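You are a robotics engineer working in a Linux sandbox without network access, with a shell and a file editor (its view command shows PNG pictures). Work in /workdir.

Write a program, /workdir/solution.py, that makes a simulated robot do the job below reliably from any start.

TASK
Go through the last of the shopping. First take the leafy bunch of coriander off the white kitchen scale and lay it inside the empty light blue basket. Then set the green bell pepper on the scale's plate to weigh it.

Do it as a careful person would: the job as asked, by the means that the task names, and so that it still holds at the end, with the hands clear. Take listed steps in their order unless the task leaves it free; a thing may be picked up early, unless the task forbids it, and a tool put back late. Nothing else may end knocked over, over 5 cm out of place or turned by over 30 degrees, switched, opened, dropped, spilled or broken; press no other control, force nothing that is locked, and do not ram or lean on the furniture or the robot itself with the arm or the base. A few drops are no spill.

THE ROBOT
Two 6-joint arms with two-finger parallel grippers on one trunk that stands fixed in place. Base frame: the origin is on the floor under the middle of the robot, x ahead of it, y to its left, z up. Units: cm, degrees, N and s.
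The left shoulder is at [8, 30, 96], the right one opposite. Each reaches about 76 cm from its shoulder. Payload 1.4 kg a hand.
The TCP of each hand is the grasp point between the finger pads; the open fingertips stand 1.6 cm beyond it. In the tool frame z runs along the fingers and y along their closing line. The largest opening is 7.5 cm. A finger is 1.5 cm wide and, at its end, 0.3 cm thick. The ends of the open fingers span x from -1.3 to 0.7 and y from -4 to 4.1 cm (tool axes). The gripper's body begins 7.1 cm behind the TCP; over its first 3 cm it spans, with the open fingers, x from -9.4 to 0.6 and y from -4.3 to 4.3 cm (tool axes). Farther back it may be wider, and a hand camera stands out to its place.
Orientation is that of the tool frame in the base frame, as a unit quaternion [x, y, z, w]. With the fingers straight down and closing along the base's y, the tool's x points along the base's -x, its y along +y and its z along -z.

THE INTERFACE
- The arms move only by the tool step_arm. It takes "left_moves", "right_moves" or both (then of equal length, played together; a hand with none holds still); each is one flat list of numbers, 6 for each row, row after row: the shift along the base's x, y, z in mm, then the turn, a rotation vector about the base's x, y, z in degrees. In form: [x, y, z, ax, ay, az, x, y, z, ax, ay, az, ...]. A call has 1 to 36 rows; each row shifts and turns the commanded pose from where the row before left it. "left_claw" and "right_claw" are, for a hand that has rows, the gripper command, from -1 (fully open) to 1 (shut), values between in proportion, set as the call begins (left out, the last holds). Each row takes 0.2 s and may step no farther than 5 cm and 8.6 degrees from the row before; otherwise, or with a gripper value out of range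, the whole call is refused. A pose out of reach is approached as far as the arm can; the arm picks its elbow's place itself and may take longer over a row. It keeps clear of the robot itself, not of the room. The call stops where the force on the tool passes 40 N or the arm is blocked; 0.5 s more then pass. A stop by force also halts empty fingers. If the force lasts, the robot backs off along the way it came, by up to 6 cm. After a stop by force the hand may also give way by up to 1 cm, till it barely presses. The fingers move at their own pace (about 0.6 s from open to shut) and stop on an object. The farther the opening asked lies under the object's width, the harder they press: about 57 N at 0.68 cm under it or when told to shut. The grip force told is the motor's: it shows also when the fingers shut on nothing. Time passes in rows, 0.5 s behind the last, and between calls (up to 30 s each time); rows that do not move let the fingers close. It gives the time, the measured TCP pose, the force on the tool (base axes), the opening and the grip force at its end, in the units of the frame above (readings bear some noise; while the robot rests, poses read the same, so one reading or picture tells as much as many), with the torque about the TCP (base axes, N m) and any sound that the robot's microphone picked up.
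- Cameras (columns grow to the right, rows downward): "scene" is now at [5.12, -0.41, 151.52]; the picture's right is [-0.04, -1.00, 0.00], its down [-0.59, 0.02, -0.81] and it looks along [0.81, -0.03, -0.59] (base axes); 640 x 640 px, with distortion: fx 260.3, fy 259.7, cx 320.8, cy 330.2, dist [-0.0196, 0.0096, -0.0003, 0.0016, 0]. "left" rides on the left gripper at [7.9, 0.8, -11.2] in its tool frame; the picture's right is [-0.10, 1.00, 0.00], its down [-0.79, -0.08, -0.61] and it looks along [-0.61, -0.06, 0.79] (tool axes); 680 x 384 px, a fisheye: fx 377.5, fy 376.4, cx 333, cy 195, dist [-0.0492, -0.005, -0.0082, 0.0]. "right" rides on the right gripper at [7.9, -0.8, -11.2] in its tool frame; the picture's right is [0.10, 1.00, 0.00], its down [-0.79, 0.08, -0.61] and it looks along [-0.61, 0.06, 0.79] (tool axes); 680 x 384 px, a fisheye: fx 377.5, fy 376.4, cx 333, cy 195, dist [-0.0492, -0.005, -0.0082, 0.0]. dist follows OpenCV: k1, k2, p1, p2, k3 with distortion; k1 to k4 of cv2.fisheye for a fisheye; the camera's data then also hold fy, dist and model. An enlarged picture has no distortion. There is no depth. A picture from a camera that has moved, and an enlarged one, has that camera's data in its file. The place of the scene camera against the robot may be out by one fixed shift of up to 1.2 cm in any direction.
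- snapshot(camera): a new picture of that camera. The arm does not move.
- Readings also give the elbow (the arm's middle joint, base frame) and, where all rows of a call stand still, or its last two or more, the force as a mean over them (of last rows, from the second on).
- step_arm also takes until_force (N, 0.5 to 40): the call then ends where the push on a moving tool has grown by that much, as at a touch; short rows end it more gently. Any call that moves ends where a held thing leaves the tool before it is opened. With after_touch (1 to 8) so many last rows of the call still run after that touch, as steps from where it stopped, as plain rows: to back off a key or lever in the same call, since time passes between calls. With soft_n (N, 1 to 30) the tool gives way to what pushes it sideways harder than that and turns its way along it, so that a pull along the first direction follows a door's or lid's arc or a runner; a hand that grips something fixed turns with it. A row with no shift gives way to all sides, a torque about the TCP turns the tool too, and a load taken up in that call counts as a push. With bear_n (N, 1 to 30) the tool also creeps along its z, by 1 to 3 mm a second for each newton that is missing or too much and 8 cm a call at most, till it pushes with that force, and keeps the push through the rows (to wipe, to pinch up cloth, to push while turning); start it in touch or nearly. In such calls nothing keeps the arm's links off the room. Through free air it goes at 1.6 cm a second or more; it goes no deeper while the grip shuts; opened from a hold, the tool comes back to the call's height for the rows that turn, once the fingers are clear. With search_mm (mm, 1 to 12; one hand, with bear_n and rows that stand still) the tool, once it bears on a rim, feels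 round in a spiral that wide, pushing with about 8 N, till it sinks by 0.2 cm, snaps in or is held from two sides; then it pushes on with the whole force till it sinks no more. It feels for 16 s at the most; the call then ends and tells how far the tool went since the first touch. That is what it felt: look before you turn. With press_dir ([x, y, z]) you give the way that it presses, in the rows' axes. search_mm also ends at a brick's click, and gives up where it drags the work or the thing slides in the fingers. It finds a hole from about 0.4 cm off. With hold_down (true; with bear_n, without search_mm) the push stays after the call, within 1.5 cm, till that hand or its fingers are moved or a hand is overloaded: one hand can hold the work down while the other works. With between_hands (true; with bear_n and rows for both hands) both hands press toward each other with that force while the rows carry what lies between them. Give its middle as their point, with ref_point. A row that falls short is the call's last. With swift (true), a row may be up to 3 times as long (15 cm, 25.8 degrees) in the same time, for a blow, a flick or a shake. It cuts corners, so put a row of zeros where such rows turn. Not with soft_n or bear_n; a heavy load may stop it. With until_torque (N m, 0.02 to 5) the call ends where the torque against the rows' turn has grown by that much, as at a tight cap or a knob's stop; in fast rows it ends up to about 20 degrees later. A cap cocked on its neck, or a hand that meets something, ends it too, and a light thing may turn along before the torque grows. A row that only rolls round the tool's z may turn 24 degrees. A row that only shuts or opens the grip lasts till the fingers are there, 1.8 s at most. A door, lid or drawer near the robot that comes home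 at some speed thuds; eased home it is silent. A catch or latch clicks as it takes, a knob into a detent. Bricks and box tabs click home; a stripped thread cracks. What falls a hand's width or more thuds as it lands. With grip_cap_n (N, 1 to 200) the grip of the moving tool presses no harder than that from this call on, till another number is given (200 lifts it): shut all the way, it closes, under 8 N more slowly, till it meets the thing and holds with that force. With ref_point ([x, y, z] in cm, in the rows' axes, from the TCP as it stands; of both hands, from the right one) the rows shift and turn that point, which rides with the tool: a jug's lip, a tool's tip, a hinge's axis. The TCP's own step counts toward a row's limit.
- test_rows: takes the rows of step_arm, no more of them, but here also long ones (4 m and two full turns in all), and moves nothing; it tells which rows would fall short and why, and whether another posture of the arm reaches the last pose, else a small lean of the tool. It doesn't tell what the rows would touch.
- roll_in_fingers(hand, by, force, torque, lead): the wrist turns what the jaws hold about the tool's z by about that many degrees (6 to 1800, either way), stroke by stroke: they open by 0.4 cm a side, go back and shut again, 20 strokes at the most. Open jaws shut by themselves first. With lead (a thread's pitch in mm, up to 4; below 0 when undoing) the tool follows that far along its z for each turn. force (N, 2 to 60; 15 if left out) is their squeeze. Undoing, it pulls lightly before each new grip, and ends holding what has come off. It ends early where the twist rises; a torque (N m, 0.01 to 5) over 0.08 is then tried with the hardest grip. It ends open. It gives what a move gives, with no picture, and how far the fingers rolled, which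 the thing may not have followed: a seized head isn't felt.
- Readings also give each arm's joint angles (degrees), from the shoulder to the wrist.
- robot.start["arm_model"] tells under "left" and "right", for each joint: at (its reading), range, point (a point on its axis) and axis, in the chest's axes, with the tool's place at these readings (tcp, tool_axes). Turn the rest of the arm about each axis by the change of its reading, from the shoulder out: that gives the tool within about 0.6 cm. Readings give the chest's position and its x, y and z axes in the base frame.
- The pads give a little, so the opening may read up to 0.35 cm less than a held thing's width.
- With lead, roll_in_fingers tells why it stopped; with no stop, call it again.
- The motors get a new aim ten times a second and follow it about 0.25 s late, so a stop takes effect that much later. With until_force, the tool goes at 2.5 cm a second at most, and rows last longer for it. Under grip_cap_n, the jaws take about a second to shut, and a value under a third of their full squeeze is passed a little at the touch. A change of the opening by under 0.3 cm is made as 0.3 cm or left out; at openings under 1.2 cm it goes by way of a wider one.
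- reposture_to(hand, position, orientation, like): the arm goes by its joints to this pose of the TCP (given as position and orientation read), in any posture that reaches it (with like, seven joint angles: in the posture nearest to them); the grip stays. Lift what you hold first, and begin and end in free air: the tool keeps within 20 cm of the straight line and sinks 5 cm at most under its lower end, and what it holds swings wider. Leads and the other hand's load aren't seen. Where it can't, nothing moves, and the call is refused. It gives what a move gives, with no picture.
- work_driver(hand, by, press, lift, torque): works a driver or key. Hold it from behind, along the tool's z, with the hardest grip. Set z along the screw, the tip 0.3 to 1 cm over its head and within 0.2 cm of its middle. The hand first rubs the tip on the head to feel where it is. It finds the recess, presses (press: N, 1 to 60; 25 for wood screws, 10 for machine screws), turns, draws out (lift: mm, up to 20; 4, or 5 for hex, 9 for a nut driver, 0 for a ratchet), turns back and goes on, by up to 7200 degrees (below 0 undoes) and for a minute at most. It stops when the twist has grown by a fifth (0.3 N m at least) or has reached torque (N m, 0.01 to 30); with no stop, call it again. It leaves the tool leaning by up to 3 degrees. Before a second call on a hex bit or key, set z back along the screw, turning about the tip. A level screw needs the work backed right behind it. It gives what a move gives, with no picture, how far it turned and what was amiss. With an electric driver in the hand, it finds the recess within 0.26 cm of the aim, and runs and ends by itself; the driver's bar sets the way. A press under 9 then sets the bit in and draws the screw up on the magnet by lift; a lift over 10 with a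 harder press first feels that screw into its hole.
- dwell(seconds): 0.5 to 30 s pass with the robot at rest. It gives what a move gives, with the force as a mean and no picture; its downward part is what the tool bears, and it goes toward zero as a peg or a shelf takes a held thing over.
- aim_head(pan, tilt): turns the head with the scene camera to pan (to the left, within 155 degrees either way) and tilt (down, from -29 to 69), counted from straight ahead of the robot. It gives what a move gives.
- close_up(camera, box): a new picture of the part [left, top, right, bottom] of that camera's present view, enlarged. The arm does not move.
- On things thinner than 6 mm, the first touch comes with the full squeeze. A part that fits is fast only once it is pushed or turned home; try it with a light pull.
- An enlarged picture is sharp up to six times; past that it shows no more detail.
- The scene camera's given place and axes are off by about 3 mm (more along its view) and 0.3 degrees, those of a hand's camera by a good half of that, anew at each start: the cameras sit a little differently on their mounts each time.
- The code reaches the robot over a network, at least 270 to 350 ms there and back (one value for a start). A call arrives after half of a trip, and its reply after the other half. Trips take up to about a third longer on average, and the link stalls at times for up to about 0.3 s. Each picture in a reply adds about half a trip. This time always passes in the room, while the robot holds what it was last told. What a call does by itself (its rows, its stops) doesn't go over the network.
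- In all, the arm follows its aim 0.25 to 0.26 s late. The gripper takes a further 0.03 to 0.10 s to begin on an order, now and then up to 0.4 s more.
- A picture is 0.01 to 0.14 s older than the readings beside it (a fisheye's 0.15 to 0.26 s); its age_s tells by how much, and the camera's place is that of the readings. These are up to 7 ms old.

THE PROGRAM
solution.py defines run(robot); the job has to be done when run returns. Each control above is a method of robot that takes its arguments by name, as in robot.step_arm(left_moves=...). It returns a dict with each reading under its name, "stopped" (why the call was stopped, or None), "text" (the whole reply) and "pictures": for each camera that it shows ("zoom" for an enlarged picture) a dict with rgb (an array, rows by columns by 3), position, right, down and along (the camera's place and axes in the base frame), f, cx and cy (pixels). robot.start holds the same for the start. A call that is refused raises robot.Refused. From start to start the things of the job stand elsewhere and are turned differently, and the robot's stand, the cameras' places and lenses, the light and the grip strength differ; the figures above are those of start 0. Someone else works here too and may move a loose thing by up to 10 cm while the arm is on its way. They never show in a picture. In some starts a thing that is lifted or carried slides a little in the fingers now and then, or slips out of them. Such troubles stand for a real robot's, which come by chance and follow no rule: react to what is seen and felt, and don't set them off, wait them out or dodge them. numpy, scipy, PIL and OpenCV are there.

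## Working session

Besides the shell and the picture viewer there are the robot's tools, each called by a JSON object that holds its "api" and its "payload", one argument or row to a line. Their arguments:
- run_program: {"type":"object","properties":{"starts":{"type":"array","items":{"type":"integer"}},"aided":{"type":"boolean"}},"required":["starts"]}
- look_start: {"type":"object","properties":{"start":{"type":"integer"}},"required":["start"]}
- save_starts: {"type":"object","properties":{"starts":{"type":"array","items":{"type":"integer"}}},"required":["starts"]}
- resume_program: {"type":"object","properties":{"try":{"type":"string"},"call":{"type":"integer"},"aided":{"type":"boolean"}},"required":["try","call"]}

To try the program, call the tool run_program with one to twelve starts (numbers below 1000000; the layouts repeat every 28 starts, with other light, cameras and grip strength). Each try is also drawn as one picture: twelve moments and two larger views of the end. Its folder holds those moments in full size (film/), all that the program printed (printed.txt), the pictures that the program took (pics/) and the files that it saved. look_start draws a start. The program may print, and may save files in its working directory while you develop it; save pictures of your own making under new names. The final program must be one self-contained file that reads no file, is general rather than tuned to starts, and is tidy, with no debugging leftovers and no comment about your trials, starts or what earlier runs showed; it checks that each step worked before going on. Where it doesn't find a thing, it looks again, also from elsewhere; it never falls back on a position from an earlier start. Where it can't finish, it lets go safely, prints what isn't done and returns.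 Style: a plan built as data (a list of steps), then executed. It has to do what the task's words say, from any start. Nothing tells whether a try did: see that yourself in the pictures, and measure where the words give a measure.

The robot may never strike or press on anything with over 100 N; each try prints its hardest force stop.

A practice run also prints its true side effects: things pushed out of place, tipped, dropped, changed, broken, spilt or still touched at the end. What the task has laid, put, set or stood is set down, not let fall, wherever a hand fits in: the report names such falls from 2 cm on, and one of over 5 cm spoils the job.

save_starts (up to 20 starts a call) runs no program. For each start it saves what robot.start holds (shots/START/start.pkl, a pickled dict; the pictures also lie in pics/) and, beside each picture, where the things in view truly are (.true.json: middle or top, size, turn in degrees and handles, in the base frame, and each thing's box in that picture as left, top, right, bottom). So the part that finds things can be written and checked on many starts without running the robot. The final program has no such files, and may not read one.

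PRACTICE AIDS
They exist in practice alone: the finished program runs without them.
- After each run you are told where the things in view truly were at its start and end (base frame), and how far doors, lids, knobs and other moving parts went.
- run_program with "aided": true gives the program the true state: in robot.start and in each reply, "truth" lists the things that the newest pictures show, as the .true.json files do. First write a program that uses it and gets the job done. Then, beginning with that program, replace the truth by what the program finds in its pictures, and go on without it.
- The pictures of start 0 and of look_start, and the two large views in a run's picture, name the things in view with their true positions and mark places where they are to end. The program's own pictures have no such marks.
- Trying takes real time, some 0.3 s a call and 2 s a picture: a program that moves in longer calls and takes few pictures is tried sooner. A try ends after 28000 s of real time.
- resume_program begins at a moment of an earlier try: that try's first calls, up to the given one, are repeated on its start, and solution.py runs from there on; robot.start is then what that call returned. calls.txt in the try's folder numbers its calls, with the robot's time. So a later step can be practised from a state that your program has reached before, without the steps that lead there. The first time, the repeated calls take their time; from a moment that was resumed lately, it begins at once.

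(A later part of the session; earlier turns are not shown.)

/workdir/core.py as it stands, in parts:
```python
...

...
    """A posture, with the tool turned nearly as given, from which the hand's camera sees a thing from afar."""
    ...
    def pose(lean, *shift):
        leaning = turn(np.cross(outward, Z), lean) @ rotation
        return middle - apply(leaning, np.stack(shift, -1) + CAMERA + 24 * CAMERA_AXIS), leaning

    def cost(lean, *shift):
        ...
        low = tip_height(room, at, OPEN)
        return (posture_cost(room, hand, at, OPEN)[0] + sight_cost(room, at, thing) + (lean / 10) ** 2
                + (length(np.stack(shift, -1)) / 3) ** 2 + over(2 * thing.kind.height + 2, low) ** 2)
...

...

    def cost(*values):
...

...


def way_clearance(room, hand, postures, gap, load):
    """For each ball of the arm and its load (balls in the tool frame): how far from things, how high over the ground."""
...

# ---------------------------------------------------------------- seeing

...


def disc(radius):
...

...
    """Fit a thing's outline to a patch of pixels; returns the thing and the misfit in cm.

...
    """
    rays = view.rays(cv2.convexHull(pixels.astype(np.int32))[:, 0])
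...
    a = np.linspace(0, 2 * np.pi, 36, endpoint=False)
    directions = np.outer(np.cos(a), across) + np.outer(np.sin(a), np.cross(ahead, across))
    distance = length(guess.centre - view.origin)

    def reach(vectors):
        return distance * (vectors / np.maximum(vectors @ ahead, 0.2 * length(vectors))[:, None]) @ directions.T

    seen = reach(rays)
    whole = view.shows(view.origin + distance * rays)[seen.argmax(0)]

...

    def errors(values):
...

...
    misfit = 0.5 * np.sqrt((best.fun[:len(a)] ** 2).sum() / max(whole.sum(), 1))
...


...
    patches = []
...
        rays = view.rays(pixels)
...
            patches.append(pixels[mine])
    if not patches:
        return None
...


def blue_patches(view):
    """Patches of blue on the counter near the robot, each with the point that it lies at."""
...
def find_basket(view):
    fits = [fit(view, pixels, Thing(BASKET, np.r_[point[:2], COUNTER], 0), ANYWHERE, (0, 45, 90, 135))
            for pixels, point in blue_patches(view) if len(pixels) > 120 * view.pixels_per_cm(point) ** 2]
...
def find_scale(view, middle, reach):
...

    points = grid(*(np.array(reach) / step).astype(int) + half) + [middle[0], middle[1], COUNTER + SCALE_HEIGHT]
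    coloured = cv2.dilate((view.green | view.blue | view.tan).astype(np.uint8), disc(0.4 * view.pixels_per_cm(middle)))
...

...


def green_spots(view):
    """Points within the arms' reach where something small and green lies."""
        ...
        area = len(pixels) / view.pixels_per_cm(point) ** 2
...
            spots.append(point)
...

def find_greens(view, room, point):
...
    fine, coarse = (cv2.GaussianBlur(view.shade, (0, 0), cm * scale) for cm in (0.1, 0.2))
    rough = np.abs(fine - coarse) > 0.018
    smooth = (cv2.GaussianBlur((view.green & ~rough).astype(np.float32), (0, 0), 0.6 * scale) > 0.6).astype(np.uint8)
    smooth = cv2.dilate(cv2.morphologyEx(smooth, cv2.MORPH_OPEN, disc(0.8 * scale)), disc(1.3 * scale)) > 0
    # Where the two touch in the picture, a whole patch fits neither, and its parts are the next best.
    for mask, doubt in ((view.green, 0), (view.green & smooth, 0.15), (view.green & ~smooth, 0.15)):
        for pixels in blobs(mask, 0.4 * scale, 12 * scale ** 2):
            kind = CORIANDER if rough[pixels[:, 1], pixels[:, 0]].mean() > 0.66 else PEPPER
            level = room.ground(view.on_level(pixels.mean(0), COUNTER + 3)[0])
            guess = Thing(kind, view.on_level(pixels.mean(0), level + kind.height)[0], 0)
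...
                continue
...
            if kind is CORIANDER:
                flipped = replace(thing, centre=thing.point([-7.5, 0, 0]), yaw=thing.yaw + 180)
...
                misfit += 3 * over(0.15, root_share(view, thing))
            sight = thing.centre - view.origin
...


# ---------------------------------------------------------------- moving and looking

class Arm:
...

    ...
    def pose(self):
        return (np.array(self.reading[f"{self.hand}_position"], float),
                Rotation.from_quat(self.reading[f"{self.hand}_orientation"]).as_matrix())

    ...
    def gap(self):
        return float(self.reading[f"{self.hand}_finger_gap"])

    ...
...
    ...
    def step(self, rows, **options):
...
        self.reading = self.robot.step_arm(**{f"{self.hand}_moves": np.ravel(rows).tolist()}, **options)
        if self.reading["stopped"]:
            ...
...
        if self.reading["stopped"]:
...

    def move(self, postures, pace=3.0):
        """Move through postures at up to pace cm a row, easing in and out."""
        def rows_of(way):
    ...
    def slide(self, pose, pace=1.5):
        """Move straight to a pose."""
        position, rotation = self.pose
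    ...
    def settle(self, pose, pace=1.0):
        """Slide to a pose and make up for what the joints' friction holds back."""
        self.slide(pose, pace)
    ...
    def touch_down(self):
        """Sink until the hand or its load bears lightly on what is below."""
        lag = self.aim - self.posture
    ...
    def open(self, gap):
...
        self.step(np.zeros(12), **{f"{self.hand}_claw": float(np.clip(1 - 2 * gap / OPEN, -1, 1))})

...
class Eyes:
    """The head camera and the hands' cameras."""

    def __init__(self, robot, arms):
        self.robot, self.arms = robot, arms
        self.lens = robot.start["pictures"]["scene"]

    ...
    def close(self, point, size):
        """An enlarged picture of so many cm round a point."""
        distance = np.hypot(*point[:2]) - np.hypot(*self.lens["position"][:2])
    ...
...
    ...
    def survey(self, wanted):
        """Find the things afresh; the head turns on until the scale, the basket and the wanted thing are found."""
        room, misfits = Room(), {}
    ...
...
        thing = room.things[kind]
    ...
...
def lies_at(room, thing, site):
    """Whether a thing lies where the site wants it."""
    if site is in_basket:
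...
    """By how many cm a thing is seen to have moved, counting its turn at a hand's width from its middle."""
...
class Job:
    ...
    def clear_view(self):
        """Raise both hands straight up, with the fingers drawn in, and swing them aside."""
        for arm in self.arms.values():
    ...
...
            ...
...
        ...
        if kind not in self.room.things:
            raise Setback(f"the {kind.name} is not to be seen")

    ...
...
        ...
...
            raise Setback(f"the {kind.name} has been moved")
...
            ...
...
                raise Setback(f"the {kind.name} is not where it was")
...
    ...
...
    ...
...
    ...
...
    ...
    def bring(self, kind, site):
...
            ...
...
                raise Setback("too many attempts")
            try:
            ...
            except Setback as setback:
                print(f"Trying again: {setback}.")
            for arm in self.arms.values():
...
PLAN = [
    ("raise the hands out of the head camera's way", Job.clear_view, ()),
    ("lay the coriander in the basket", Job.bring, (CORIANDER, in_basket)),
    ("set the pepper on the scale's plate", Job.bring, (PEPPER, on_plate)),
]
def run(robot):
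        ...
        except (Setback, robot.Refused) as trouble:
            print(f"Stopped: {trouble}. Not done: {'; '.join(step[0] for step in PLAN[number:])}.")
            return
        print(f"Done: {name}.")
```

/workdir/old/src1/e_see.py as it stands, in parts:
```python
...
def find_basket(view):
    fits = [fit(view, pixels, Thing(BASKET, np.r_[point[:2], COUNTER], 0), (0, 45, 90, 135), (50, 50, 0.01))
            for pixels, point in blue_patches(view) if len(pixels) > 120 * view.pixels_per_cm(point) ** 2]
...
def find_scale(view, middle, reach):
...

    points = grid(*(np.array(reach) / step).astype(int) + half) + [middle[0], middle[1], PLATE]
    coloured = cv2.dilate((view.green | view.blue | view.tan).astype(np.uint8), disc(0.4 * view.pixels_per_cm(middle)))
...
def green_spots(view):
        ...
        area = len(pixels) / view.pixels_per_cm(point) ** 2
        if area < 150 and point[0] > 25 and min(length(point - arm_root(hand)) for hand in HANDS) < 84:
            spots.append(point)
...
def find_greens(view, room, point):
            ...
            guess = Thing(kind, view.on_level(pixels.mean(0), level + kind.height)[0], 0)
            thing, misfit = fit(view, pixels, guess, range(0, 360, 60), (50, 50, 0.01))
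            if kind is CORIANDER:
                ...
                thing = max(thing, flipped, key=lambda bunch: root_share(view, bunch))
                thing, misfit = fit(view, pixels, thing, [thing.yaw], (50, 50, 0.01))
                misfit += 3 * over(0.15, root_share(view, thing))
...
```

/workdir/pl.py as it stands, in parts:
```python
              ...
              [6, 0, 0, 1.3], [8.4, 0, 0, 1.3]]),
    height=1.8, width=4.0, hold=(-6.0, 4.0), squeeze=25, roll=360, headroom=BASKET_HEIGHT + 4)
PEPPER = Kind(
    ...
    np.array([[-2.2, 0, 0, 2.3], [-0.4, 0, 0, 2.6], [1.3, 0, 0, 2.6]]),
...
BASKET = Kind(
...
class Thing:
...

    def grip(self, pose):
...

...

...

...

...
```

```bash
cd /workdir; python3 - <<'E'
s=open('src/d_plan.py').read()
a=s.index('def reach_cost');b=s.index('def sight_cost')
s=s[:a]+'''def posture_cost(room, hand, pose, gap):
    """How ill an arm stands at tool poses, near its limits or near things, and the balls that cover it there."""
    posture, slack = posture_of(hand, pose)
    strain = ((beyond_limits(posture) ** 2).sum(-1) + (over(np.abs(posture[..., 5]), 103) / 8) ** 2
              + (over(posture[..., 3], 80) / 6) ** 2 + (posture[..., 4] / 50) ** 2
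              + (over(1.5, slack) / 1.2) ** 2 + 60 * over(0.3, slack))
    centres, radii = arm_balls(hand, posture, gap)
    clear = (room.clearance(centres) - radii).min(-1)
    above = (centres[..., 2] - room.ground(centres) - radii)[..., TIPS.stop:].min(-1)
    nearest = np.minimum(clear, above + 0.5)
    return strain + over(2.8, nearest) ** 2 + 20 * over(1, nearest) + (over(5, clear) / 3) ** 2, (centres, radii)


'''+s[b:]
s=s.replace('''    cost = posture_cost(room.lacking(thing.kind), hand, pose, OPEN) + (over(back, 0.4) / 0.4) ** 2
    return cost + sight_cost(room, backed_off(pose, STANDOFF), thing) + grip_cost(*values), pose, grip''',
'''    cost = posture_cost(room.lacking(thing.kind), hand, pose, OPEN)[0] + (over(back, 0.4) / 0.4) ** 2
    return cost + sight_cost(room, backed_off(pose, STANDOFF), thing), pose, grip''')
s=s.replace("posture_cost(room, hand, pose, kind.width + LET_GO) +","posture_cost(room, hand, pose, kind.width + LET_GO)[0] +")
a=s.index('def meeting_cost')
s=s[:a]+'''def meeting_cost(room, giver, kind, grip, taking, x, y, z, yaw, pitch, roll, bank):
    """The cost of passing a gripped thing on, high over the scale, and the giving tool's pose."""
    room, taker, (facing, lean, along) = room.lacking(kind), OTHER[giver], taking
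    offered = Thing(kind, room.things[SCALE].centre + np.stack([x, y, z], -1), yaw, pitch)
    rotation = offered.pose[1] @ turn(X, roll) @ np.swapaxes(grip[1], -1, -2)
    given = offered.centre - apply(rotation, grip[0]), rotation
    taken = pick_pose(room, offered, facing, 0, lean, bank, along)[0]
    cost, hands = (pitch / 20) ** 2 + ((z - 15) / 15) ** 2 + (over(0, x) / 8) ** 2 + (y / 25) ** 2, []
    for hand, pose in ((giver, given), (taker, taken)):
        for distance in (0, STANDOFF):
            standing, (centres, radii) = posture_cost(room, hand, backed_off(pose, distance), OPEN)
            lowest = (centres[..., 2] - radii)[..., HAND].min(-1)
            cost = cost + (standing + over(room.level + CLEAR_HEIGHT, lowest) ** 2) / 2
            hands.append((centres[..., HAND, :], radii[HAND]))
    apart = [(ball_distance(hands[i][0], hands[k]) - hands[i][1]).min(-1) for i, k in ((0, 2), (1, 2), (0, 3))]
    return cost + over(4.5, np.min(apart, 0)) ** 2, given


def takings(room, hand, kind, site):
    """The two grips (facing, lean, along), near either end, with which a hand would best lay a thing; with costs."""
    options = []
    for facing in (0, 180):
        def laying(lean, along, *values):
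            grip = pick_pose(Room(level=-100), Thing(kind, np.zeros(3), 0), facing, 0, lean, 0, along)[1]
            return lay_cost(room, hand, kind, grip, site, *values)[0] + grip_cost(0, lean, 0, along)
        for stretch in ((kind.hold[0], -2.5), (0.5, kind.hold[1])):
            cost, values = search(laying, [(-45, 45), stretch] + UPRIGHT_LAY_RANGES)
            options.append((cost + HANDOVER_COST, (facing, *values[:2])))
    return sorted(options)[:2]


def choose_grip(room, kind, site):
    """The hand, its facing and its grip's values that get a thing to a site best, alone or by passing it on."""
    thing, options = room.things[kind], []

    def consider(hand, onward, ranges):
        for facing in (0, 180):
            def total(*values):
                cost, _, grip = pick_cost(room, hand, thing, facing, *values[:4])
                return cost + grip_cost(*values[:4]) + onward(grip, *values[4:])
            cost, values = search(total, grip_ranges(kind) + ranges)
            options.append((cost, hand, facing, tuple(values[:4])))

    for hand in HANDS:
        consider(hand, lambda grip, *values: lay_cost(room, hand, kind, grip, site, *values)[0], UPRIGHT_LAY_RANGES)
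    for hand in HANDS:
        if kind is CORIANDER and min(options)[0] > HANDOVER_COST + 2:
            for later, taking in takings(room, OTHER[hand], kind, site):
                if later < min(options)[0]:
                    consider(hand, lambda grip, *values: later + meeting_cost(room, hand, kind, grip, taking, *values)[0],
                             MEETING_RANGES)
    return min(options)[1:]


def choose_laying(room, hand, kind, grip, site, near=None):
    """The cost, the values and the tool's pose of the best way to lay a gripped thing."""
    cost, values = search(lambda *v: lay_cost(room, hand, kind, grip, site, *v)[0], LAY_RANGES, near)
    return cost, values, lay_cost(room, hand, kind, grip, site, *values)[1]


def choose_meeting(room, giver, kind, grip, site, limit):
    """The giver's pose and the taker's facing and grip values, if passing a thing on costs less than the limit."""
    best = None
    for later, taking in takings(room, OTHER[giver], kind, site) if kind is CORIANDER and limit > HANDOVER_COST else ():
        cost, values = search(lambda *v: meeting_cost(room, giver, kind, grip, taking, *v)[0], MEETING_RANGES)
        if cost + later < limit:
            limit, (facing, lean, along) = cost + later, taking
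            best = meeting_cost(room, giver, kind, grip, taking, *values)[1], facing, (0, lean, values[-1], along)
    return best

'''
s=s.replace("LAY_RANGES = [(-1, 1), (-1, 1), (-1, 1), (-180, 180), (-20, 20)]\n","LAY_RANGES = [(-1, 1), (-1, 1), (-1, 1), (-180, 180), (-20, 20)]\nUPRIGHT_LAY_RANGES = LAY_RANGES[:3] + [(-60, 60), (-20, 20)]\n")
s=s.replace("    return [(-30, 30), (-65, 65), (-45, 45), kind.hold]","    return [(-30, 30), (-65, 65), (-45, 45), kind.hold]")
open('src/d_plan.py','w').write(s)

s=open('src/d_way.py').read()
s=s.replace("posture_cost(room, hand, at, OPEN) +","posture_cost(room, hand, at, OPEN)[0] +")
open('src/d_way.py','w').write(s)

s=open('src/c_things.py').read()
s=s.replace("    headroom: float = 0.0          # how high it is carried\n","    headroom: float = 0.0          # how high it is carried\n    sway: float = 3.0              # by how much a close look may correct the way it points\n")
s=s.replace("roll=360, headroom=BASKET_HEIGHT + 4)","roll=360, headroom=BASKET_HEIGHT + 4, sway=6)")
s=s.replace("roll=10, headroom=5)","roll=10, headroom=5, sway=1.5)")
s=s.replace('''    def grip(self, pose):
        return (self.centre - pose[0]) @ pose[1], pose[1].T @ self.pose[1]

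''','')
open('src/c_things.py','w').write(s)

s=open('src/e_see.py').read()
a=s.index('def fit(');b=s.index('def blue_patches')
s=s[:a]+'''def fit(view, pixels, guess, leeway, turns=(0,), pivot=0.0):
    """Fit a thing's outline to a patch of pixels; returns the thing and the misfit in cm.

    The patch's and the outline's reach are compared in many directions. Where the patch ends at a
    blocker or the picture's edge, the outline may reach farther. Leeway is how far x, y, z, yaw and
    pitch may be expected to lie from the guess; the thing turns about the pivot on its axis.
    """
    rays = view.rays(cv2.convexHull(pixels.astype(np.int32))[:, 0])
    ahead = unit(rays.mean(0))
    across = unit(np.cross(ahead, view.axes[0]))
    a = np.linspace(0, 2 * np.pi, 36, endpoint=False)
    directions = np.outer(np.cos(a), across) + np.outer(np.sin(a), np.cross(ahead, across))
    distance = length(guess.centre - view.origin)

    def reach(vectors):
        return distance * (vectors / np.maximum(vectors @ ahead, 0.2 * length(vectors))[:, None]) @ directions.T

    seen = reach(rays)
    whole = view.shows(view.origin + distance * rays)[seen.argmax(0)]

    def moved(values):
        thing = Thing(guess.kind, guess.point(pivot * X) + values[:3], guess.yaw + values[3], guess.pitch + values[4])
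        return replace(thing, centre=thing.point(-pivot * X))

    def errors(values):
        error = reach(moved(values).outline() - view.origin).max(0) + values[5] - seen.max(0)
        return np.r_[np.where(whole, error, np.minimum(error, 0)) / 0.5, values[:5] / leeway, values[5] / 0.1]

    best = min((least_squares(errors, [0, 0, 0, yaw, 0, 0], x_scale=[1, 1, 1, 10, 10, 0.3], loss="soft_l1", max_nfev=40)
                for yaw in turns), key=lambda result: result.cost)
    misfit = 0.5 * np.sqrt((best.fun[:len(a)] ** 2).sum() / max(whole.sum(), 1))
    return moved(best.x), misfit if whole.sum() >= 9 else np.inf


'''+s[b:]
s=s.replace("# ---------------------------------------------------------------- seeing\n","# ---------------------------------------------------------------- seeing\n\nANYWHERE = (50, 50, 0.01, 1000, 0.01)     # the leeway of a thing that lies flat, wherever\n\n")
s=s.replace("0), (0, 45, 90, 135), (50, 50, 0.01))","0), ANYWHERE, (0, 45, 90, 135))")
s=s.replace("fit(view, pixels, guess, range(0, 360, 60), (50, 50, 0.01))","fit(view, pixels, guess, ANYWHERE, range(0, 360, 60))")
s=s.replace("fit(view, pixels, thing, [thing.yaw], (50, 50, 0.01))","fit(view, pixels, thing, ANYWHERE)")
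s=s.replace("[middle[0], middle[1], PLATE]","[middle[0], middle[1], COUNTER + SCALE_HEIGHT]")
open('src/e_see.py','w').write(s)

s=open('src/c_things.py').read()
s=s.replace('''    def balls(self):
        return spread(self.pose, self.kind.balls''','''    def outline(self):
        return spread(self.pose, self.kind.outline)

    def balls(self):
        return spread(self.pose, self.kind.balls''')
open('src/c_things.py','w').write(s)
E
cat > src/f_robot.py <<'E'
# ---------------------------------------------------------------- moving and looking

class Arm:
    """One arm: its latest reading, the posture that it aims at (its soft joints lag behind), and what it holds."""

    def __init__(self, robot, hand):
        self.robot, self.hand, self.reading = robot, hand, robot.start
        self.park = np.array([55.0 * HANDS[hand], -15, 85, 70, 0, 0])
        self.aim = self.posture
        self.kind = self.grip = None

    @property
    def pose(self):
        return (np.array(self.reading[f"{self.hand}_position"], float),
                Rotation.from_quat(self.reading[f"{self.hand}_orientation"]).as_matrix())

    @property
    def posture(self):
        return posture_of(self.hand, self.pose)[0]

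    @property
    def gap(self):
        return float(self.reading[f"{self.hand}_finger_gap"])

    @property
    def held(self):
        return Thing.held(self.kind, self.pose, self.grip)

    def balls(self):
        return arm_balls(self.hand, self.posture, self.gap)

    def load(self):
        """Balls that cover what the hand holds, in the tool frame."""
        if not self.kind:
            return np.zeros((0, 4))
        return np.c_[spread(self.grip, self.kind.balls[:, :3]), self.kind.balls[:, 3]]

    def step(self, rows, **options):
        """Run rows; a stop, or fingers that have shut on nothing, is a setback."""
        self.reading = self.robot.step_arm(**{f"{self.hand}_moves": np.ravel(rows).tolist()}, **options)
        if self.reading["stopped"]:
            self.aim = self.posture
        if self.kind and self.gap < 0.25 * self.kind.width:
            name, self.kind = self.kind.name, None
            raise Setback(f"the {name} is not in the {self.hand} hand")
        if self.reading["stopped"]:
            raise Setback(f"the {self.hand} arm stopped ({self.reading['stopped']})")

    def move(self, postures, pace=3.0):
        """Move through postures at up to pace cm a row, easing in and out."""
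        def rows_of(way):
            positions, rotations = pose_of(self.hand, way)
            turns = Rotation.from_matrix(rotations[1:] @ np.swapaxes(rotations[:-1], -1, -2))
            return np.c_[10 * np.diff(positions, axis=0), np.degrees(turns.as_rotvec())]

        way = np.vstack([self.aim, postures])
        way = resample(way, np.arange(len(way)), np.linspace(0, len(way) - 1, 600))
        rows = rows_of(way)
        effort = np.r_[0, np.cumsum(np.maximum(length(rows[:, :3]) / 10, length(rows[:, 3:]) / 2.2) / pace + 1e-9)]
        count = int(np.ceil(effort[-1]))
        rows = rows_of(resample(way, effort, effort[-1] * np.r_[0, np.arange(0.5, count), count] / count))
        self.aim = way[-1]
        for first in range(0, len(rows), 36):
            self.step(rows[first:first + 36])

    def slide(self, pose, pace=1.5):
        """Move straight to a pose."""
        position, rotation = self.pose
        twist = Rotation.from_matrix(pose[1] @ rotation.T).as_rotvec()
        self.move([nearest_posture(self.hand, (position + k * (pose[0] - position),
                                               Rotation.from_rotvec(k * twist).as_matrix() @ rotation))
                   for k in np.linspace(0, 1, 13)[1:]], pace)

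    def settle(self, pose, pace=1.0):
        """Slide to a pose and make up for what the joints' friction holds back."""
        self.slide(pose, pace)
        goal = self.aim
        for _ in range(3):
            if length(self.pose[0] - pose_of(self.hand, goal)[0]) > 0.25:
                self.move([np.clip(self.aim + goal - self.posture, LOWEST - 2, HIGHEST + 2)], pace)

    def touch_down(self):
        """Sink until the hand or its load bears lightly on what is below."""
        lag = self.aim - self.posture
        self.step(np.zeros(60), bear_n=2, press_dir=[0, 0, -1])
        self.aim = self.posture + lag

    def open(self, gap):
        self.kind = None
        self.step(np.zeros(12), **{f"{self.hand}_claw": float(np.clip(1 - 2 * gap / OPEN, -1, 1))})

    def shut(self, kind, grip):
        self.kind, self.grip = kind, grip
        self.step(np.zeros(48), **{f"{self.hand}_claw": 1.0}, grip_cap_n=kind.squeeze)


def joined(*balls):
    return tuple(np.concatenate(part) for part in zip(*balls))


class Eyes:
    """The head camera and the hands' cameras."""

    def __init__(self, robot, arms):
        self.robot, self.arms = robot, arms
        self.lens = robot.start["pictures"]["scene"]

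    def head_view(self, picture):
        arms = self.arms.values()
        return View(picture, joined(*(arm.balls() for arm in arms), *(arm.held.balls() for arm in arms if arm.kind)), 1.5)

    def wide(self, pan, tilt):
        self.robot.aim_head(pan=pan, tilt=tilt)
        return self.head_view(self.robot.snapshot(camera="scene")["pictures"]["scene"])

    def close(self, point, size):
        """An enlarged picture of so many cm round a point."""
        distance = np.hypot(*point[:2]) - np.hypot(*self.lens["position"][:2])
        height = self.lens["position"][2] - point[2]
        self.robot.aim_head(pan=float(np.degrees(np.arctan2(point[1], point[0]))),
                            tilt=float(min(np.degrees(np.arctan2(height, distance)), 68)))
        half = size / 2 * self.lens["f"] / np.hypot(distance, height)
        box = [int(self.lens[axis] + side * half) for side in (-1, 1) for axis in ("cx", "cy")]
        return self.head_view(self.robot.close_up(camera="scene", box=box)["pictures"]["zoom"])

    def hand_view(self, arm, kind):
        """A hand camera's picture in which to look for a kind of thing."""
        (centres, radii), other = arm.balls(), self.arms[OTHER[arm.hand]].balls()
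        blockers = [(centres[IN_SIGHT], radii[IN_SIGHT]), (other[0], other[1] + 1)]
        if arm.kind not in (None, kind):
            blockers.append((arm.held.balls()[0], arm.kind.balls[:, 3] + 1.5))
        return View(self.robot.snapshot(camera=arm.hand)["pictures"][arm.hand], joined(*blockers), 0.3)

    def survey(self, wanted):
        """Find the things afresh; the head turns on until the scale, the basket and the wanted thing are found."""
        room, misfits = Room(), {}
        for pan, tilt in ((0, 48), (-30, 44), (30, 44), (0, 36)):
            view = self.wide(pan, tilt)
            if SCALE not in room.things:
                room = room.having(find_scale(view, np.array([57, 5, COUNTER]), (24, 45)))
            for _, point in blue_patches(view):
                if BASKET not in room.things:
                    room = room.having(find_basket(self.close(point, 56)))
            for point in green_spots(view):
                if len(misfits) < 2 and all(room.things[kind].distance(point) > 2 for kind in misfits):
                    for thing, misfit in find_greens(self.close(point, 34), room, point):
                        if misfit < misfits.get(thing.kind, np.inf):
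                            room, misfits[thing.kind] = room.having(thing), misfit
            if all(kind in room.things for kind in (SCALE, BASKET, wanted)):
                break
        return room

    def glance(self, room, kind):
        """Where the head camera now sees a thing that the arms may partly hide; None if it cannot tell."""
        thing = room.things[kind]
        if kind is SCALE:
            return find_scale(self.close(thing.centre, 56), thing.centre, (12, 12))
        if kind is BASKET:
            return refind(self.close(thing.centre + 7 * Z, 60), room, thing, (4, 4, 0.01, 20, 0.01), 12)
        view = self.close(thing.centre, 40)
        return next((seen for seen, _ in find_greens(view, room, thing.centre)
                     if seen.kind is kind and view.shows(seen.outline()).all()), None)

    def peer(self, arm, room, thing, pivot=0.0):
        """Where a hand's camera sees a thing that should be about here; None if it does not show well."""
        aloft, sway = thing.centre[2] > room.level + 8, thing.kind.sway
        leeway = (1, 1, 1, sway, sway) if aloft else (1, 1, 0.5, sway, 0.5)
        return refind(self.hand_view(arm, thing.kind), room, thing, leeway, 4, pivot)


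E
python3 - <<'E'
s=open('/workdir/src/e_see.py').read()
s=s.replace('''def blue_patches(view):''','''def refind(view, room, thing, leeway, stray, pivot=0.0):
    """Fit a thing to the patches of its colour that lie within so many cm of where it should show; None if they don't fit."""
    scale = view.pixels_per_cm(thing.centre)
    mask = view.blue if thing.kind is BASKET else solid(view.green, scale) if thing.kind is CORIANDER else view.green
    rivals = [other.balls() for kind, other in room.lacking(thing.kind).things.items()
              if kind.balls is not None and thing.kind is not BASKET]
    patches = []
    for pixels in blobs(mask, 4, max(0.4 * scale ** 2, 150)):
        rays = view.rays(pixels)
        miss = view.miss(rays, (thing.outline(), 0.5))
        mine = np.all([miss < stray] + [miss < view.miss(rays, rival) for rival in rivals], 0)
        if (miss < stray / 4).mean() > 0.2 and mine.any():
            patches.append(pixels[mine])
    if not patches:
        return None
    seen, misfit = fit(view, np.vstack(patches), thing, leeway, (-10, 10), pivot)
    return seen if misfit < 0.6 else None


def blue_patches(view):''')
a=s.index('def find_greens')
s=s[:a]+'''def find_greens(view, room, point):
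    """The pepper (smooth) and the coriander (rough, with roots) near a point, each with its misfit, the best first."""
    scale, matches = view.pixels_per_cm(point), []
    fine, coarse = (cv2.GaussianBlur(view.shade, (0, 0), cm * scale) for cm in (0.1, 0.2))
    rough = np.abs(fine - coarse) > 0.018
    smooth = (cv2.GaussianBlur((view.green & ~rough).astype(np.float32), (0, 0), 0.6 * scale) > 0.6).astype(np.uint8)
    smooth = cv2.dilate(cv2.morphologyEx(smooth, cv2.MORPH_OPEN, disc(0.8 * scale)), disc(1.3 * scale)) > 0
    # Where the two touch in the picture, a whole patch fits neither, and its parts are the next best.
    for mask, doubt in ((view.green, 0), (view.green & smooth, 0.15), (view.green & ~smooth, 0.15)):
        for pixels in blobs(mask, 0.4 * scale, 12 * scale ** 2):
            kind = CORIANDER if rough[pixels[:, 1], pixels[:, 0]].mean() > 0.66 else PEPPER
            level = room.ground(view.on_level(pixels.mean(0), COUNTER + 3)[0])
            guess = Thing(kind, view.on_level(pixels.mean(0), level + kind.height)[0], 0)
            if not within_reach(guess.centre):
                continue
            thing, misfit = fit(view, pixels, guess, ANYWHERE, range(0, 360, 60))
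            if kind is CORIANDER:
                flipped = replace(thing, centre=thing.point([-7.5, 0, 0]), yaw=thing.yaw + 180)
                thing, misfit = fit(view, pixels, max(thing, flipped, key=lambda bunch: root_share(view, bunch)), ANYWHERE)
                misfit += 3 * over(0.15, root_share(view, thing))
            sight = thing.centre - view.origin
            thing.centre = thing.centre + sight * (room.ground(thing.centre) - level) / sight[2]
            matches.append((thing, misfit + doubt))
    return sorted((match for match in matches if match[1] < 0.42), key=lambda match: match[1])


'''
s=s.replace('''def green_spots(view):''','''def within_reach(point):
    return point[0] > 25 and min(length(point - arm_root(hand)) for hand in HANDS) < 84


def green_spots(view):''')
s=s.replace("if area < 150 and point[0] > 25 and min(length(point - arm_root(hand)) for hand in HANDS) < 84:","if area < 150 and within_reach(point):")
open('/workdir/src/e_see.py','w').write(s)
s=open('/workdir/src/c_things.py').read()
s=s.replace("        return replace(self, things={**self.things, thing.kind: thing})","        return replace(self, things={**self.things, thing.kind: thing}) if thing else self")
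open('/workdir/src/c_things.py','w').write(s)
E
cat > src/g_job.py <<'E'
# ---------------------------------------------------------------- the job

ATTEMPTS = 7


def lies_at(room, thing, site):
    """Whether a thing lies where the site wants it."""
    if site is in_basket:
        return rectangle_distance(room.things[BASKET].local(thing.balls()[0]), *BASKET_HALF).max() < 2
    return np.abs(room.things[SCALE].local(thing.centre) - PLATE_MIDDLE)[:2].max() < 4.5


def displaced(before, after):
    """By how many cm a thing is seen to have moved, counting its turn at a hand's width from its middle."""
    twist = wrapped(after.yaw - before.yaw, 180 if before.kind is BASKET else 360)
    return length(after.centre - before.centre) + 6 * abs(np.radians(twist))


class Job:
    def __init__(self, robot):
        self.arms = {hand: Arm(robot, hand) for hand in HANDS}
        self.eyes = Eyes(robot, self.arms)
        self.room = Room()
        self.laid = set()     # the kinds that a hand's camera saw lying at their sites as it let go

    def clear_view(self):
        """Raise both hands straight up, with the fingers drawn in, and swing them aside."""
        for arm in self.arms.values():
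            arm.open(1.5)
            position, rotation = arm.pose
            arm.slide((np.r_[position[:2], max(position[2], COUNTER + CLEAR_HEIGHT + 6)], rotation))
            arm.move([arm.park])

    def way(self, arm, room, posture):
        room = replace(room.lacking(arm.kind), arm=self.arms[OTHER[arm.hand]].balls())
        headroom = arm.kind.headroom if arm.kind else CLEAR_HEIGHT
        return plan_way(room, arm.hand, arm.posture, posture, arm.gap, arm.load(), headroom)

    def withdraw(self, arm, room):
        arm.move(self.way(arm, room, arm.park))

    def look_round(self, kind):
        """Find the scale, the basket and a thing; what the head camera misses, a hand's camera looks for."""
        before, self.room = self.room.things.get(kind), self.eyes.survey(kind)
        for needed in (SCALE, BASKET):
            if needed not in self.room.things:
                raise Setback(f"the {needed.name} is not to be seen")
        for point in [thing.centre for thing in (before, self.room.things[BASKET], self.room.things[SCALE]) if thing]:
            if kind in self.room.things or kind in self.laid:
                return
            arm = self.arms["left" if point[1] > 0 else "right"]
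            arm.move(self.way(arm, self.room, overview_posture(self.room, arm.hand, point)))
            matches = find_greens(self.eyes.hand_view(arm, kind), self.room, np.r_[point[:2], COUNTER])
            self.room = self.room.having(next((thing for thing, _ in matches if thing.kind is kind), None))
            self.withdraw(arm, self.room)
        if kind not in self.room.things:
            raise Setback(f"the {kind.name} is not to be seen")

    def has_moved(self, kind):
        seen = self.eyes.glance(self.room, kind)
        if seen is None or displaced(self.room.things[kind], seen) < 2:
            return False
        self.room = self.room.having(seen)
        return True

    def take(self, arm, kind, facing, chosen):
        """Come near a thing, look at it ever closer and grip it."""
        other = self.arms[OTHER[arm.hand]]
        room, chosen = replace(self.room, arm=other.balls()), np.array(chosen)
        expected, pose, _ = pick_cost(room, arm.hand, room.things[kind], facing, *chosen)
        arm.open(OPEN)
        arm.move(self.way(arm, room, look_posture(room, arm.hand, room.things[kind], pose[1])))
        if not other.kind and self.has_moved(kind):
            raise Setback(f"the {kind.name} has been moved")
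        ranges = chosen[:, None] + np.outer([5, 6, 5, 0.4], [-1, 1])
        for standoff in (STANDOFF, 3, 0):
            seen = self.eyes.peer(arm, room, room.things[kind])
            if seen is None or length(seen.centre - self.room.things[kind].centre) > 6:
                raise Setback(f"the {kind.name} is not where it was")
            room = room.aligned(seen)
            cost, values = search(lambda *v: pick_cost(room, arm.hand, seen, facing, *v)[0]
                                  + 9 * grip_cost(*(np.stack(v, -1) - chosen).T), ranges, count=700)
            pose = backed_off(pick_pose(room, seen, facing, *values)[0], standoff)
            (arm.slide if standoff == STANDOFF else arm.settle)(pose)
        position, rotation = arm.pose
        arm.shut(kind, ((seen.centre - position) @ rotation, rotation.T @ seen.pose[1]))

    def check_grip(self, arm):
        """See how the thing sits in the fingers, for it may have turned or slid."""
        rotation, before = arm.pose[1], arm.held
        seen = self.eyes.peer(arm, Room(level=-100), before, pivot=before.local(arm.pose[0])[0])
        if seen:
            twist = rotation.T @ seen.pose[1] @ before.pose[1].T @ rotation
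            arm.grip = (seen.centre - arm.pose[0]) @ rotation, twist @ arm.grip[1]

    def pick_up(self, kind, site):
        hand, facing, values = choose_grip(self.room, kind, site)
        arm = self.arms[hand]
        self.take(arm, kind, facing, values)
        self.laid.discard(kind)
        arm.slide((arm.pose[0] + 3 * Z, arm.pose[1]), 1.0)
        self.check_grip(arm)
        return arm

    def pass_on(self, giver, pose, facing, values):
        """Hold the thing out, take it with the other hand and let go of it; returns the other arm."""
        kind, taker = giver.kind, self.arms[OTHER[giver.hand]]
        giver.move(self.way(giver, self.room, nearest_posture(giver.hand, pose)), 2.0)
        giver.settle(pose)
        self.check_grip(giver)
        self.room = self.room.having(giver.held)
        self.take(taker, kind, facing, values)
        giver.open(OPEN)
        giver.slide(backed_off(giver.pose, STANDOFF), 1.0)
        self.withdraw(giver, self.room)
        self.check_grip(taker)
        return taker

    def deliver(self, arm, site):
        """Carry the held thing, with one hand or both, to over its site, see that this is still there, and lay it."""
        kind, bearer = arm.kind, BASKET if site is in_basket else SCALE
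        for _ in range(4):
            cost, values, pose = choose_laying(self.room, arm.hand, kind, arm.grip, site)
            meeting = choose_meeting(self.room, arm.hand, kind, arm.grip, site, cost)
            if meeting:
                arm = self.pass_on(arm, *meeting)
                cost, values, pose = choose_laying(self.room, arm.hand, kind, arm.grip, site)
            way = self.way(arm, self.room, nearest_posture(arm.hand, (pose[0] + 2 * Z, pose[1])))
            heights = way_clearance(self.room, arm.hand, way, arm.gap, arm.load())[1].min(-1)
            brink = np.flatnonzero(heights > min(heights.max(), kind.headroom) - 2)[-1]
            arm.move(way[:brink + 1], 2.0)
            self.check_grip(arm)
            if not self.has_moved(bearer):
                break
        room = self.room
        seen = bearer is BASKET and self.eyes.peer(arm, room, room.things[BASKET])
        room = room.aligned(seen) if seen else room
        pose = choose_laying(room, arm.hand, kind, arm.grip, site, values)[2]
        arm.move(self.way(arm, room, nearest_posture(arm.hand, (pose[0] + 2 * Z, pose[1]))), 1.5)
        arm.settle((pose[0] + 0.8 * Z, pose[1]))
        self.let_go(arm, room, site)

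    def let_go(self, arm, room, site):
        arm.touch_down()
        laid = arm.held
        arm.open(arm.gap + LET_GO)
        arm.slide(backed_off(arm.pose, STANDOFF), 1.0)
        seen = self.eyes.peer(arm, room, replace(laid, pitch=0.0))
        if seen and lies_at(room, seen, site):
            self.laid.add(laid.kind)
        self.room = room.having(seen or laid)

    def bring(self, kind, site):
        """Bring a thing to a site, looking afresh after every attempt, until it is seen to lie there."""
        for attempt in range(ATTEMPTS + 1):
            holder = next((arm for arm in self.arms.values() if arm.kind), None)
            if not holder:
                if attempt or kind not in self.room.things:
                    self.look_round(kind)
                if kind not in self.room.things or lies_at(self.room, self.room.things[kind], site):
                    return
            if attempt == ATTEMPTS:
                raise Setback("too many attempts")
            try:
                self.deliver(holder or self.pick_up(kind, site), site)
            except Setback as setback:
                print(f"Trying again: {setback}.")
            for arm in self.arms.values():
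                if not arm.kind and np.abs(arm.aim - arm.park).max() > 10:
                    self.withdraw(arm, self.room)


PLAN = [
    ("raise the hands out of the head camera's way", Job.clear_view, ()),
    ("lay the coriander in the basket", Job.bring, (CORIANDER, in_basket)),
    ("set the pepper on the scale's plate", Job.bring, (PEPPER, on_plate)),
]


def run(robot):
    job = Job(robot)
    for number, (name, action, arguments) in enumerate(PLAN):
        try:
            action(job, *arguments)
        except (Setback, robot.Refused) as trouble:
            print(f"Stopped: {trouble}. Not done: {'; '.join(step[0] for step in PLAN[number:])}.")
            return
        print(f"Done: {name}.")
E
python3 - <<'E'
s=open('/workdir/src/d_way.py').read()
s=s.replace("def look_posture(room, hand, thing, rotation, distance):","def look_posture(room, hand, thing, rotation):").replace("distance * CAMERA_AXIS","24 * CAMERA_AXIS")
s=s.replace('''def way_clearance(''','''def overview_posture(room, hand, point):
    """A posture, high over everything, from which the hand's camera looks down at a point as steeply as it can."""
    def pose(heading, tilt, roll, distance):
        rotation = turn(Z, heading) @ turn(Y, tilt) @ DOWN @ turn(Z, roll)
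        return np.r_[point[:2], COUNTER] - apply(rotation, CAMERA + np.multiply.outer(distance, CAMERA_AXIS)), rotation

    def cost(*values):
        at = pose(*values)
        standing, (centres, radii) = posture_cost(room, hand, at, OPEN)
        lowest = (centres[..., 2] - radii)[..., HAND].min(-1)
        return standing + over(COUNTER + CLEAR_HEIGHT, lowest) ** 2 + 20 * (at[1] @ CAMERA_AXIS)[..., 2]

    return nearest_posture(hand, pose(*search(cost, [(-180, 180), (0, 70), (-180, 180), (30, 45)])[1]))


def way_clearance(''')
open('/workdir/src/d_way.py','w').write(s)
E
cat > dev.py <<'E'
import numpy as np, pickle, time, functools
import core as C
from core import *
np.set_printoptions(precision=2,suppress=True,linewidth=200)
NAMES={'coriander':'coriander bunch','pepper':'green pepper','basket':'blue basket','scale':'kitchen scale'}
LOG=open('log.txt','w');STATE={'n':0,'T':{},'t':0};DATA=[]
def log(*a): print('%3d %5.1f'%(STATE['n'],STATE['t']),*a,file=LOG,flush=True)
class Proxy:
    def __init__(s,r): s._r=r;s.start=r.start;s.Refused=r.Refused
    def __getattr__(s,name):
        f=getattr(s._r,name)
        def g(**k):
            r=f(**k);STATE['n']+=1;STATE['t']=r.get('t',STATE['t'])
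            if r.get('pictures'):
                STATE['T']={t['name']:t for t in r.get('truth',[])};STATE['pic']=list(r['pictures'].values())[0];STATE['r']=r
            if name=='step_arm':
                h='left' if 'left_moves' in k else 'right'
                o={a:b for a,b in k.items() if 'moves' not in a}
                extra=[(a,b) for a,b in r.items() if 'reach' in a or 'sound' in a]
                if r['stopped'] or extra: log('TEXT',' | '.join(l for l in r['text'].split('\n') if not l.startswith(('left_','right_','chest','head')))[:600])
                log('   ',h,len(k[h+'_moves'])//6,o or '','->',np.array(r[h+'_position']),'gap',r[h+'_finger_gap'],'F',np.array(r[h+'_wrist_force']),r['stopped'] or '')
            return r
        return g
def true(kind):
    t=STATE['T'].get(NAMES[kind.name])
    return t and Thing(kind,np.array(t.get('centre',t.get('top')),float),t['yaw']+(90 if kind is SCALE else 0))
def show(th):
    if not th: return 'None'
    s='%s %s %.0f p%.0f'%(th.kind.name,th.centre,th.yaw,th.pitch);t=true(th.kind)
    if t:
        if th.kind in(BASKET,SCALE): t.centre[2]=86
        s+=' ERR %s %.1f'%(th.centre-t.centre,wrapped(th.yaw-t.yaw,180 if th.kind is BASKET else 360))
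        T=STATE['T'][NAMES[th.kind.name]]
        if th.kind is CORIANDER and 'foot_top_z' in T: s+=' zspan %.1f'%np.ptp(T['foot_top_z'])
    return s
def hook(owner,name,after):
    f=getattr(owner,name)
    @functools.wraps(f)
    def g(*a,**k):
        t0=time.time();r=f(*a,**k);after(r,time.time()-t0,*a,**k);return r
    setattr(owner,name,g)
def plain(t): return t and (t.kind.name,t.centre,t.yaw,t.pitch)
def keep(tag,**k):
    r=STATE['r'];DATA.append(dict(tag=tag,n=STATE['n'],pic=STATE['pic'],truth=STATE['T'],read={a:b for a,b in r.items() if a.startswith(('left','right'))},**k));pickle.dump(DATA,open('data.pkl','wb'))
hook(C,'find_greens',lambda r,dt,*a:log('greens',[(show(t),'%.2f'%m) for t,m in r[:3]]))
hook(Eyes,'survey',lambda r,dt,*a:[log('SURVEY',show(t)) for t in r.things.values()])
hook(Eyes,'glance',lambda r,dt,s,room,kind:log('glance',show(r),'misfit %.2f'%STATE.get('misfit',-1)))
hook(Eyes,'peer',lambda r,dt,s,arm,room,thing,*a,**k:log('held' if arm.kind is thing.kind else 'peer',arm.hand,show(r),'misfit %.2f'%STATE.get('misfit',-1),'' if r else 'guess '+show(thing),
     'along %.1f'%r.local(arm.pose[0])[0] if r and arm.kind is thing.kind else ''))
hook(C,'refind',lambda r,dt,view,room,thing,leeway,stray,pivot=0.0:keep('refind',guess=plain(thing),things=[plain(t) for t in room.things.values()],leeway=leeway,stray=stray,pivot=pivot,blockers=view.blockers,margin=view.margin,seen=plain(r)))
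hook(C,'fit',lambda r,dt,*a,**k:STATE.update(misfit=r[1]))
hook(C,'choose_grip',lambda r,dt,*a,**k:log('GRIP',r[0],r[1],np.array(r[2]),'%.0fs'%dt))
hook(C,'choose_laying',lambda r,dt,*a,**k:log('LAY %.1f'%r[0],r[1]))
hook(C,'choose_meeting',lambda r,dt,*a,**k:log('MEET',r and (r[0][0],r[1],np.array(r[2])),'%.0fs'%dt))
hook(C,'plan_way',lambda r,dt,room,hand,a,b,gap,load,head:log('way clearance %.1f'%way_clearance(room,hand,r,gap,load)[0].min(),'%.0fs'%dt))
hook(Arm,'settle',lambda r,dt,s,pose,*a:log('settled',s.pose[0]-pose[0],'%.1f deg'%np.degrees(Rotation.from_matrix(s.pose[1]@pose[1].T).magnitude()),s.posture))
def run(robot):
    _print=print
    C.print=lambda *a:(log('PRINT',*a),_print(*a))
    C.run(Proxy(robot))
E
python3 build.py; python3 -m pyflakes core.py 2>&1 | head; python3 -c "import core"; cat solution.py
```

```text
python3.13: No module named pyflakes
import sys; sys.path.insert(0,'/workdir')
import dev
def run(robot):
    dev.run(robot)
```

{"api": "run_program", "payload": {
  "starts": [2,23],
  "aided": true
}}

```text
start 2: the program ran to its end; ended at 310 s after 89 calls; force stops 0; side effects: coriander is still touched; picture: runs/009_start2/film.png
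truly, at the start (base frame, cm): coriander bunch middle [60.0, 20.6, 89.5], turned -90.0 degrees; green pepper middle [62.8, 44.7, 88.6], turned -54.0 degrees; kitchen scale pan top [59.8, 18.1, 87.8], turned -90.0 degrees; kitchen scale tare button middle [49.4, 12.6, 87.9], slid to -0.0 (shut 0.0, open 0.2); kitchen scale middle [58.0, 18.1, 86.9], turned -90.0 degrees; blue basket middle [60.7, -13.2, 92.5], turned 111.0 degrees; left basket handle middle [64.5, -22.9, 98.6], turned to -0.0 degrees (shut 0.0, open 100.0); top left unit drawer middle [63.8, 38.5, 73.5], slid to 0.0 (shut 0.0, open 47.5); right basket handle middle [56.9, -3.5, 98.6], turned to -0.0 degrees (shut 0.0, open 100.0); second left unit drawer middle [63.8, 38.5, 60.1], slid to 0.0 (shut 0.0, open 47.5); measuring jug middle [58.0, 67.0, 93.2], turned 110.0 degrees; green bean middle [77.7, -46.7, 94.5], turned -103.0 degrees; green bean middle [78.2, -47.7, 93.3], turned -99.0 degrees; left middle cupboard door middle [43.9, -11.7, 48.5], turned to 0.0 degrees (shut 0.0, open 108.0); green bean middle [82.3, -42.9, 93.7], turned -132.0 degrees; green bean middle [82.7, -41.4, 93.4], turned -138.0 degrees
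truly, at the end (base frame, cm): coriander bunch middle [55.2, 13.9, 114.3], turned -4.0 degrees; green pepper middle [62.8, 44.7, 88.6], turned -54.0 degrees; kitchen scale pan top [59.8, 18.1, 87.8], turned -90.0 degrees; right basket handle middle [56.9, -3.5, 98.6], turned to -0.0 degrees (shut 0.0, open 100.0); kitchen scale tare button middle [49.4, 12.6, 87.9], slid to -0.0 (shut 0.0, open 0.2); kitchen scale middle [58.0, 18.1, 86.9], turned -90.0 degrees; blue basket middle [60.7, -13.2, 92.5], turned 111.0 degrees; left basket handle middle [64.5, -22.9, 98.6], turned to -0.0 degrees (shut 0.0, open 100.0)
truly, parts that move: kitchen scale tare button slides from 0 (shut) to 2 (open) mm: -0 at the start, -0 to -0 on the way, -0 at the end; left basket handle turns from 0 (shut) to 100 (open) degrees: -0 at the start, -0 to -0 on the way, -0 at the end; top left unit drawer slides from 0 (shut) to 475 (open) mm: 0 at the start, 0 to 0 on the way, 0 at the end; right basket handle turns from 0 (shut) to 100 (open) degrees: -0 at the start, -0 to -0 on the way, -0 at the end; second left unit drawer slides from 0 (shut) to 475 (open) mm: 0 at the start, 0 to 0 on the way, 0 at the end; left middle cupboard door turns from 0 (shut) to 108 (open) degrees: 0 at the start, 0 to 0 on the way, 0 at the end; freezer box lid turns from 0 (shut) to 105 (open) degrees: -0 at the start, -0 to -0 on the way, -0 at the end; ceramic hot plate heat dial turns from 210 (shut) to 0 (open) degrees: 210 at the start, 210 to 210 on the way, 210 at the end
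Done: raise the hands out of the head camera's way.
Trying again: the coriander is not where it was.
Trying again: the coriander is not where it was.
Trying again: the coriander is not where it was.
Trying again: the coriander is not where it was.
Trying again: the coriander is not where it was.
Trying again: the coriander is not where it was.
Trying again: the coriander is not where it was.
Stopped: too many attempts. Not done: lay the coriander in the basket; set the pepper on the scale's plate.

start 23: the program ran to its end; ended at 311 s after 145 calls; force stops 0; side effects: none; picture: runs/009_start23/film.png
truly, at the start (base frame, cm): coriander bunch middle [55.0, -1.7, 89.5], turned -90.0 degrees; blue basket top [46.6, -25.0, 86.4], turned 180.0 degrees; green pepper middle [59.1, 23.0, 88.6], turned 177.0 degrees; kitchen scale pan top [54.8, -4.2, 87.8], turned -90.0 degrees; blue basket middle [46.6, -25.0, 92.5], turned 180.0 degrees; right basket handle middle [36.2, -24.9, 98.6], turned to -0.0 degrees (shut 0.0, open 100.0); top left unit drawer middle [58.8, 38.5, 73.5], slid to 0.0 (shut 0.0, open 47.5); left basket handle middle [57.0, -25.1, 98.6], turned to -0.0 degrees (shut 0.0, open 100.0); kitchen scale tare button middle [44.4, -9.7, 87.9], slid to -0.0 (shut 0.0, open 0.2); green bean middle [72.7, -44.7, 93.5], turned -107.0 degrees; second left unit drawer middle [58.8, 38.5, 60.1], slid to 0.0 (shut 0.0, open 47.5); green bean middle [72.7, -46.7, 94.5], turned -103.0 degrees; green bean middle [73.2, -47.7, 93.3], turned -99.0 degrees; kitchen scale middle [53.0, -4.2, 86.9], turned -90.0 degrees; green bean middle [74.7, -50.2, 93.9], turned -37.0 degrees; measuring jug middle [53.0, 67.0, 93.2], turned 110.0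 degrees
truly, at the end (base frame, cm): coriander bunch middle [47.5, -25.0, 88.1], turned -168.0 degrees; blue basket top [46.6, -25.0, 86.4], turned 180.0 degrees; green pepper middle [55.7, -2.8, 90.4], turned 158.0 degrees; kitchen scale pan top [54.8, -4.3, 87.8], turned -90.0 degrees; right basket handle middle [36.2, -24.9, 98.6], turned to -0.0 degrees (shut 0.0, open 100.0); measuring jug middle [53.0, 67.0, 93.2], turned 110.0 degrees; blue basket middle [46.6, -25.0, 92.5], turned 180.0 degrees
truly, parts that move: right basket handle turns from 0 (shut) to 100 (open) degrees: -0 at the start, -0 to -0 on the way, -0 at the end; top left unit drawer slides from 0 (shut) to 475 (open) mm: 0 at the start, 0 to 0 on the way, 0 at the end; left basket handle turns from 0 (shut) to 100 (open) degrees: -0 at the start, -0 to -0 on the way, -0 at the end; kitchen scale tare button slides from 0 (shut) to 2 (open) mm: -0 at the start, -0 to -0 on the way, -0 at the end; second left unit drawer slides from 0 (shut) to 475 (open) mm: 0 at the start, 0 to 0 on the way, 0 at the end; freezer box lid turns from 0 (shut) to 105 (open) degrees: -0 at the start, -0 to -0 on the way, -0 at the end; ceramic hot plate heat dial turns from 210 (shut) to 0 (open) degrees: 210 at the start, 210 to 210 on the way, 210 at the end; third left unit drawer slides from 0 (shut) to 475 (open) mm: 0 at the start, 0 to 0 on the way, 0 at the end
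Done: raise the hands out of the head camera's way.
Trying again: the coriander is not in the right hand.
Trying again: the coriander is not where it was.
Trying again: the coriander is not where it was.
Done: lay the coriander in the basket.
Done: set the pepper on the scale's plate.
```

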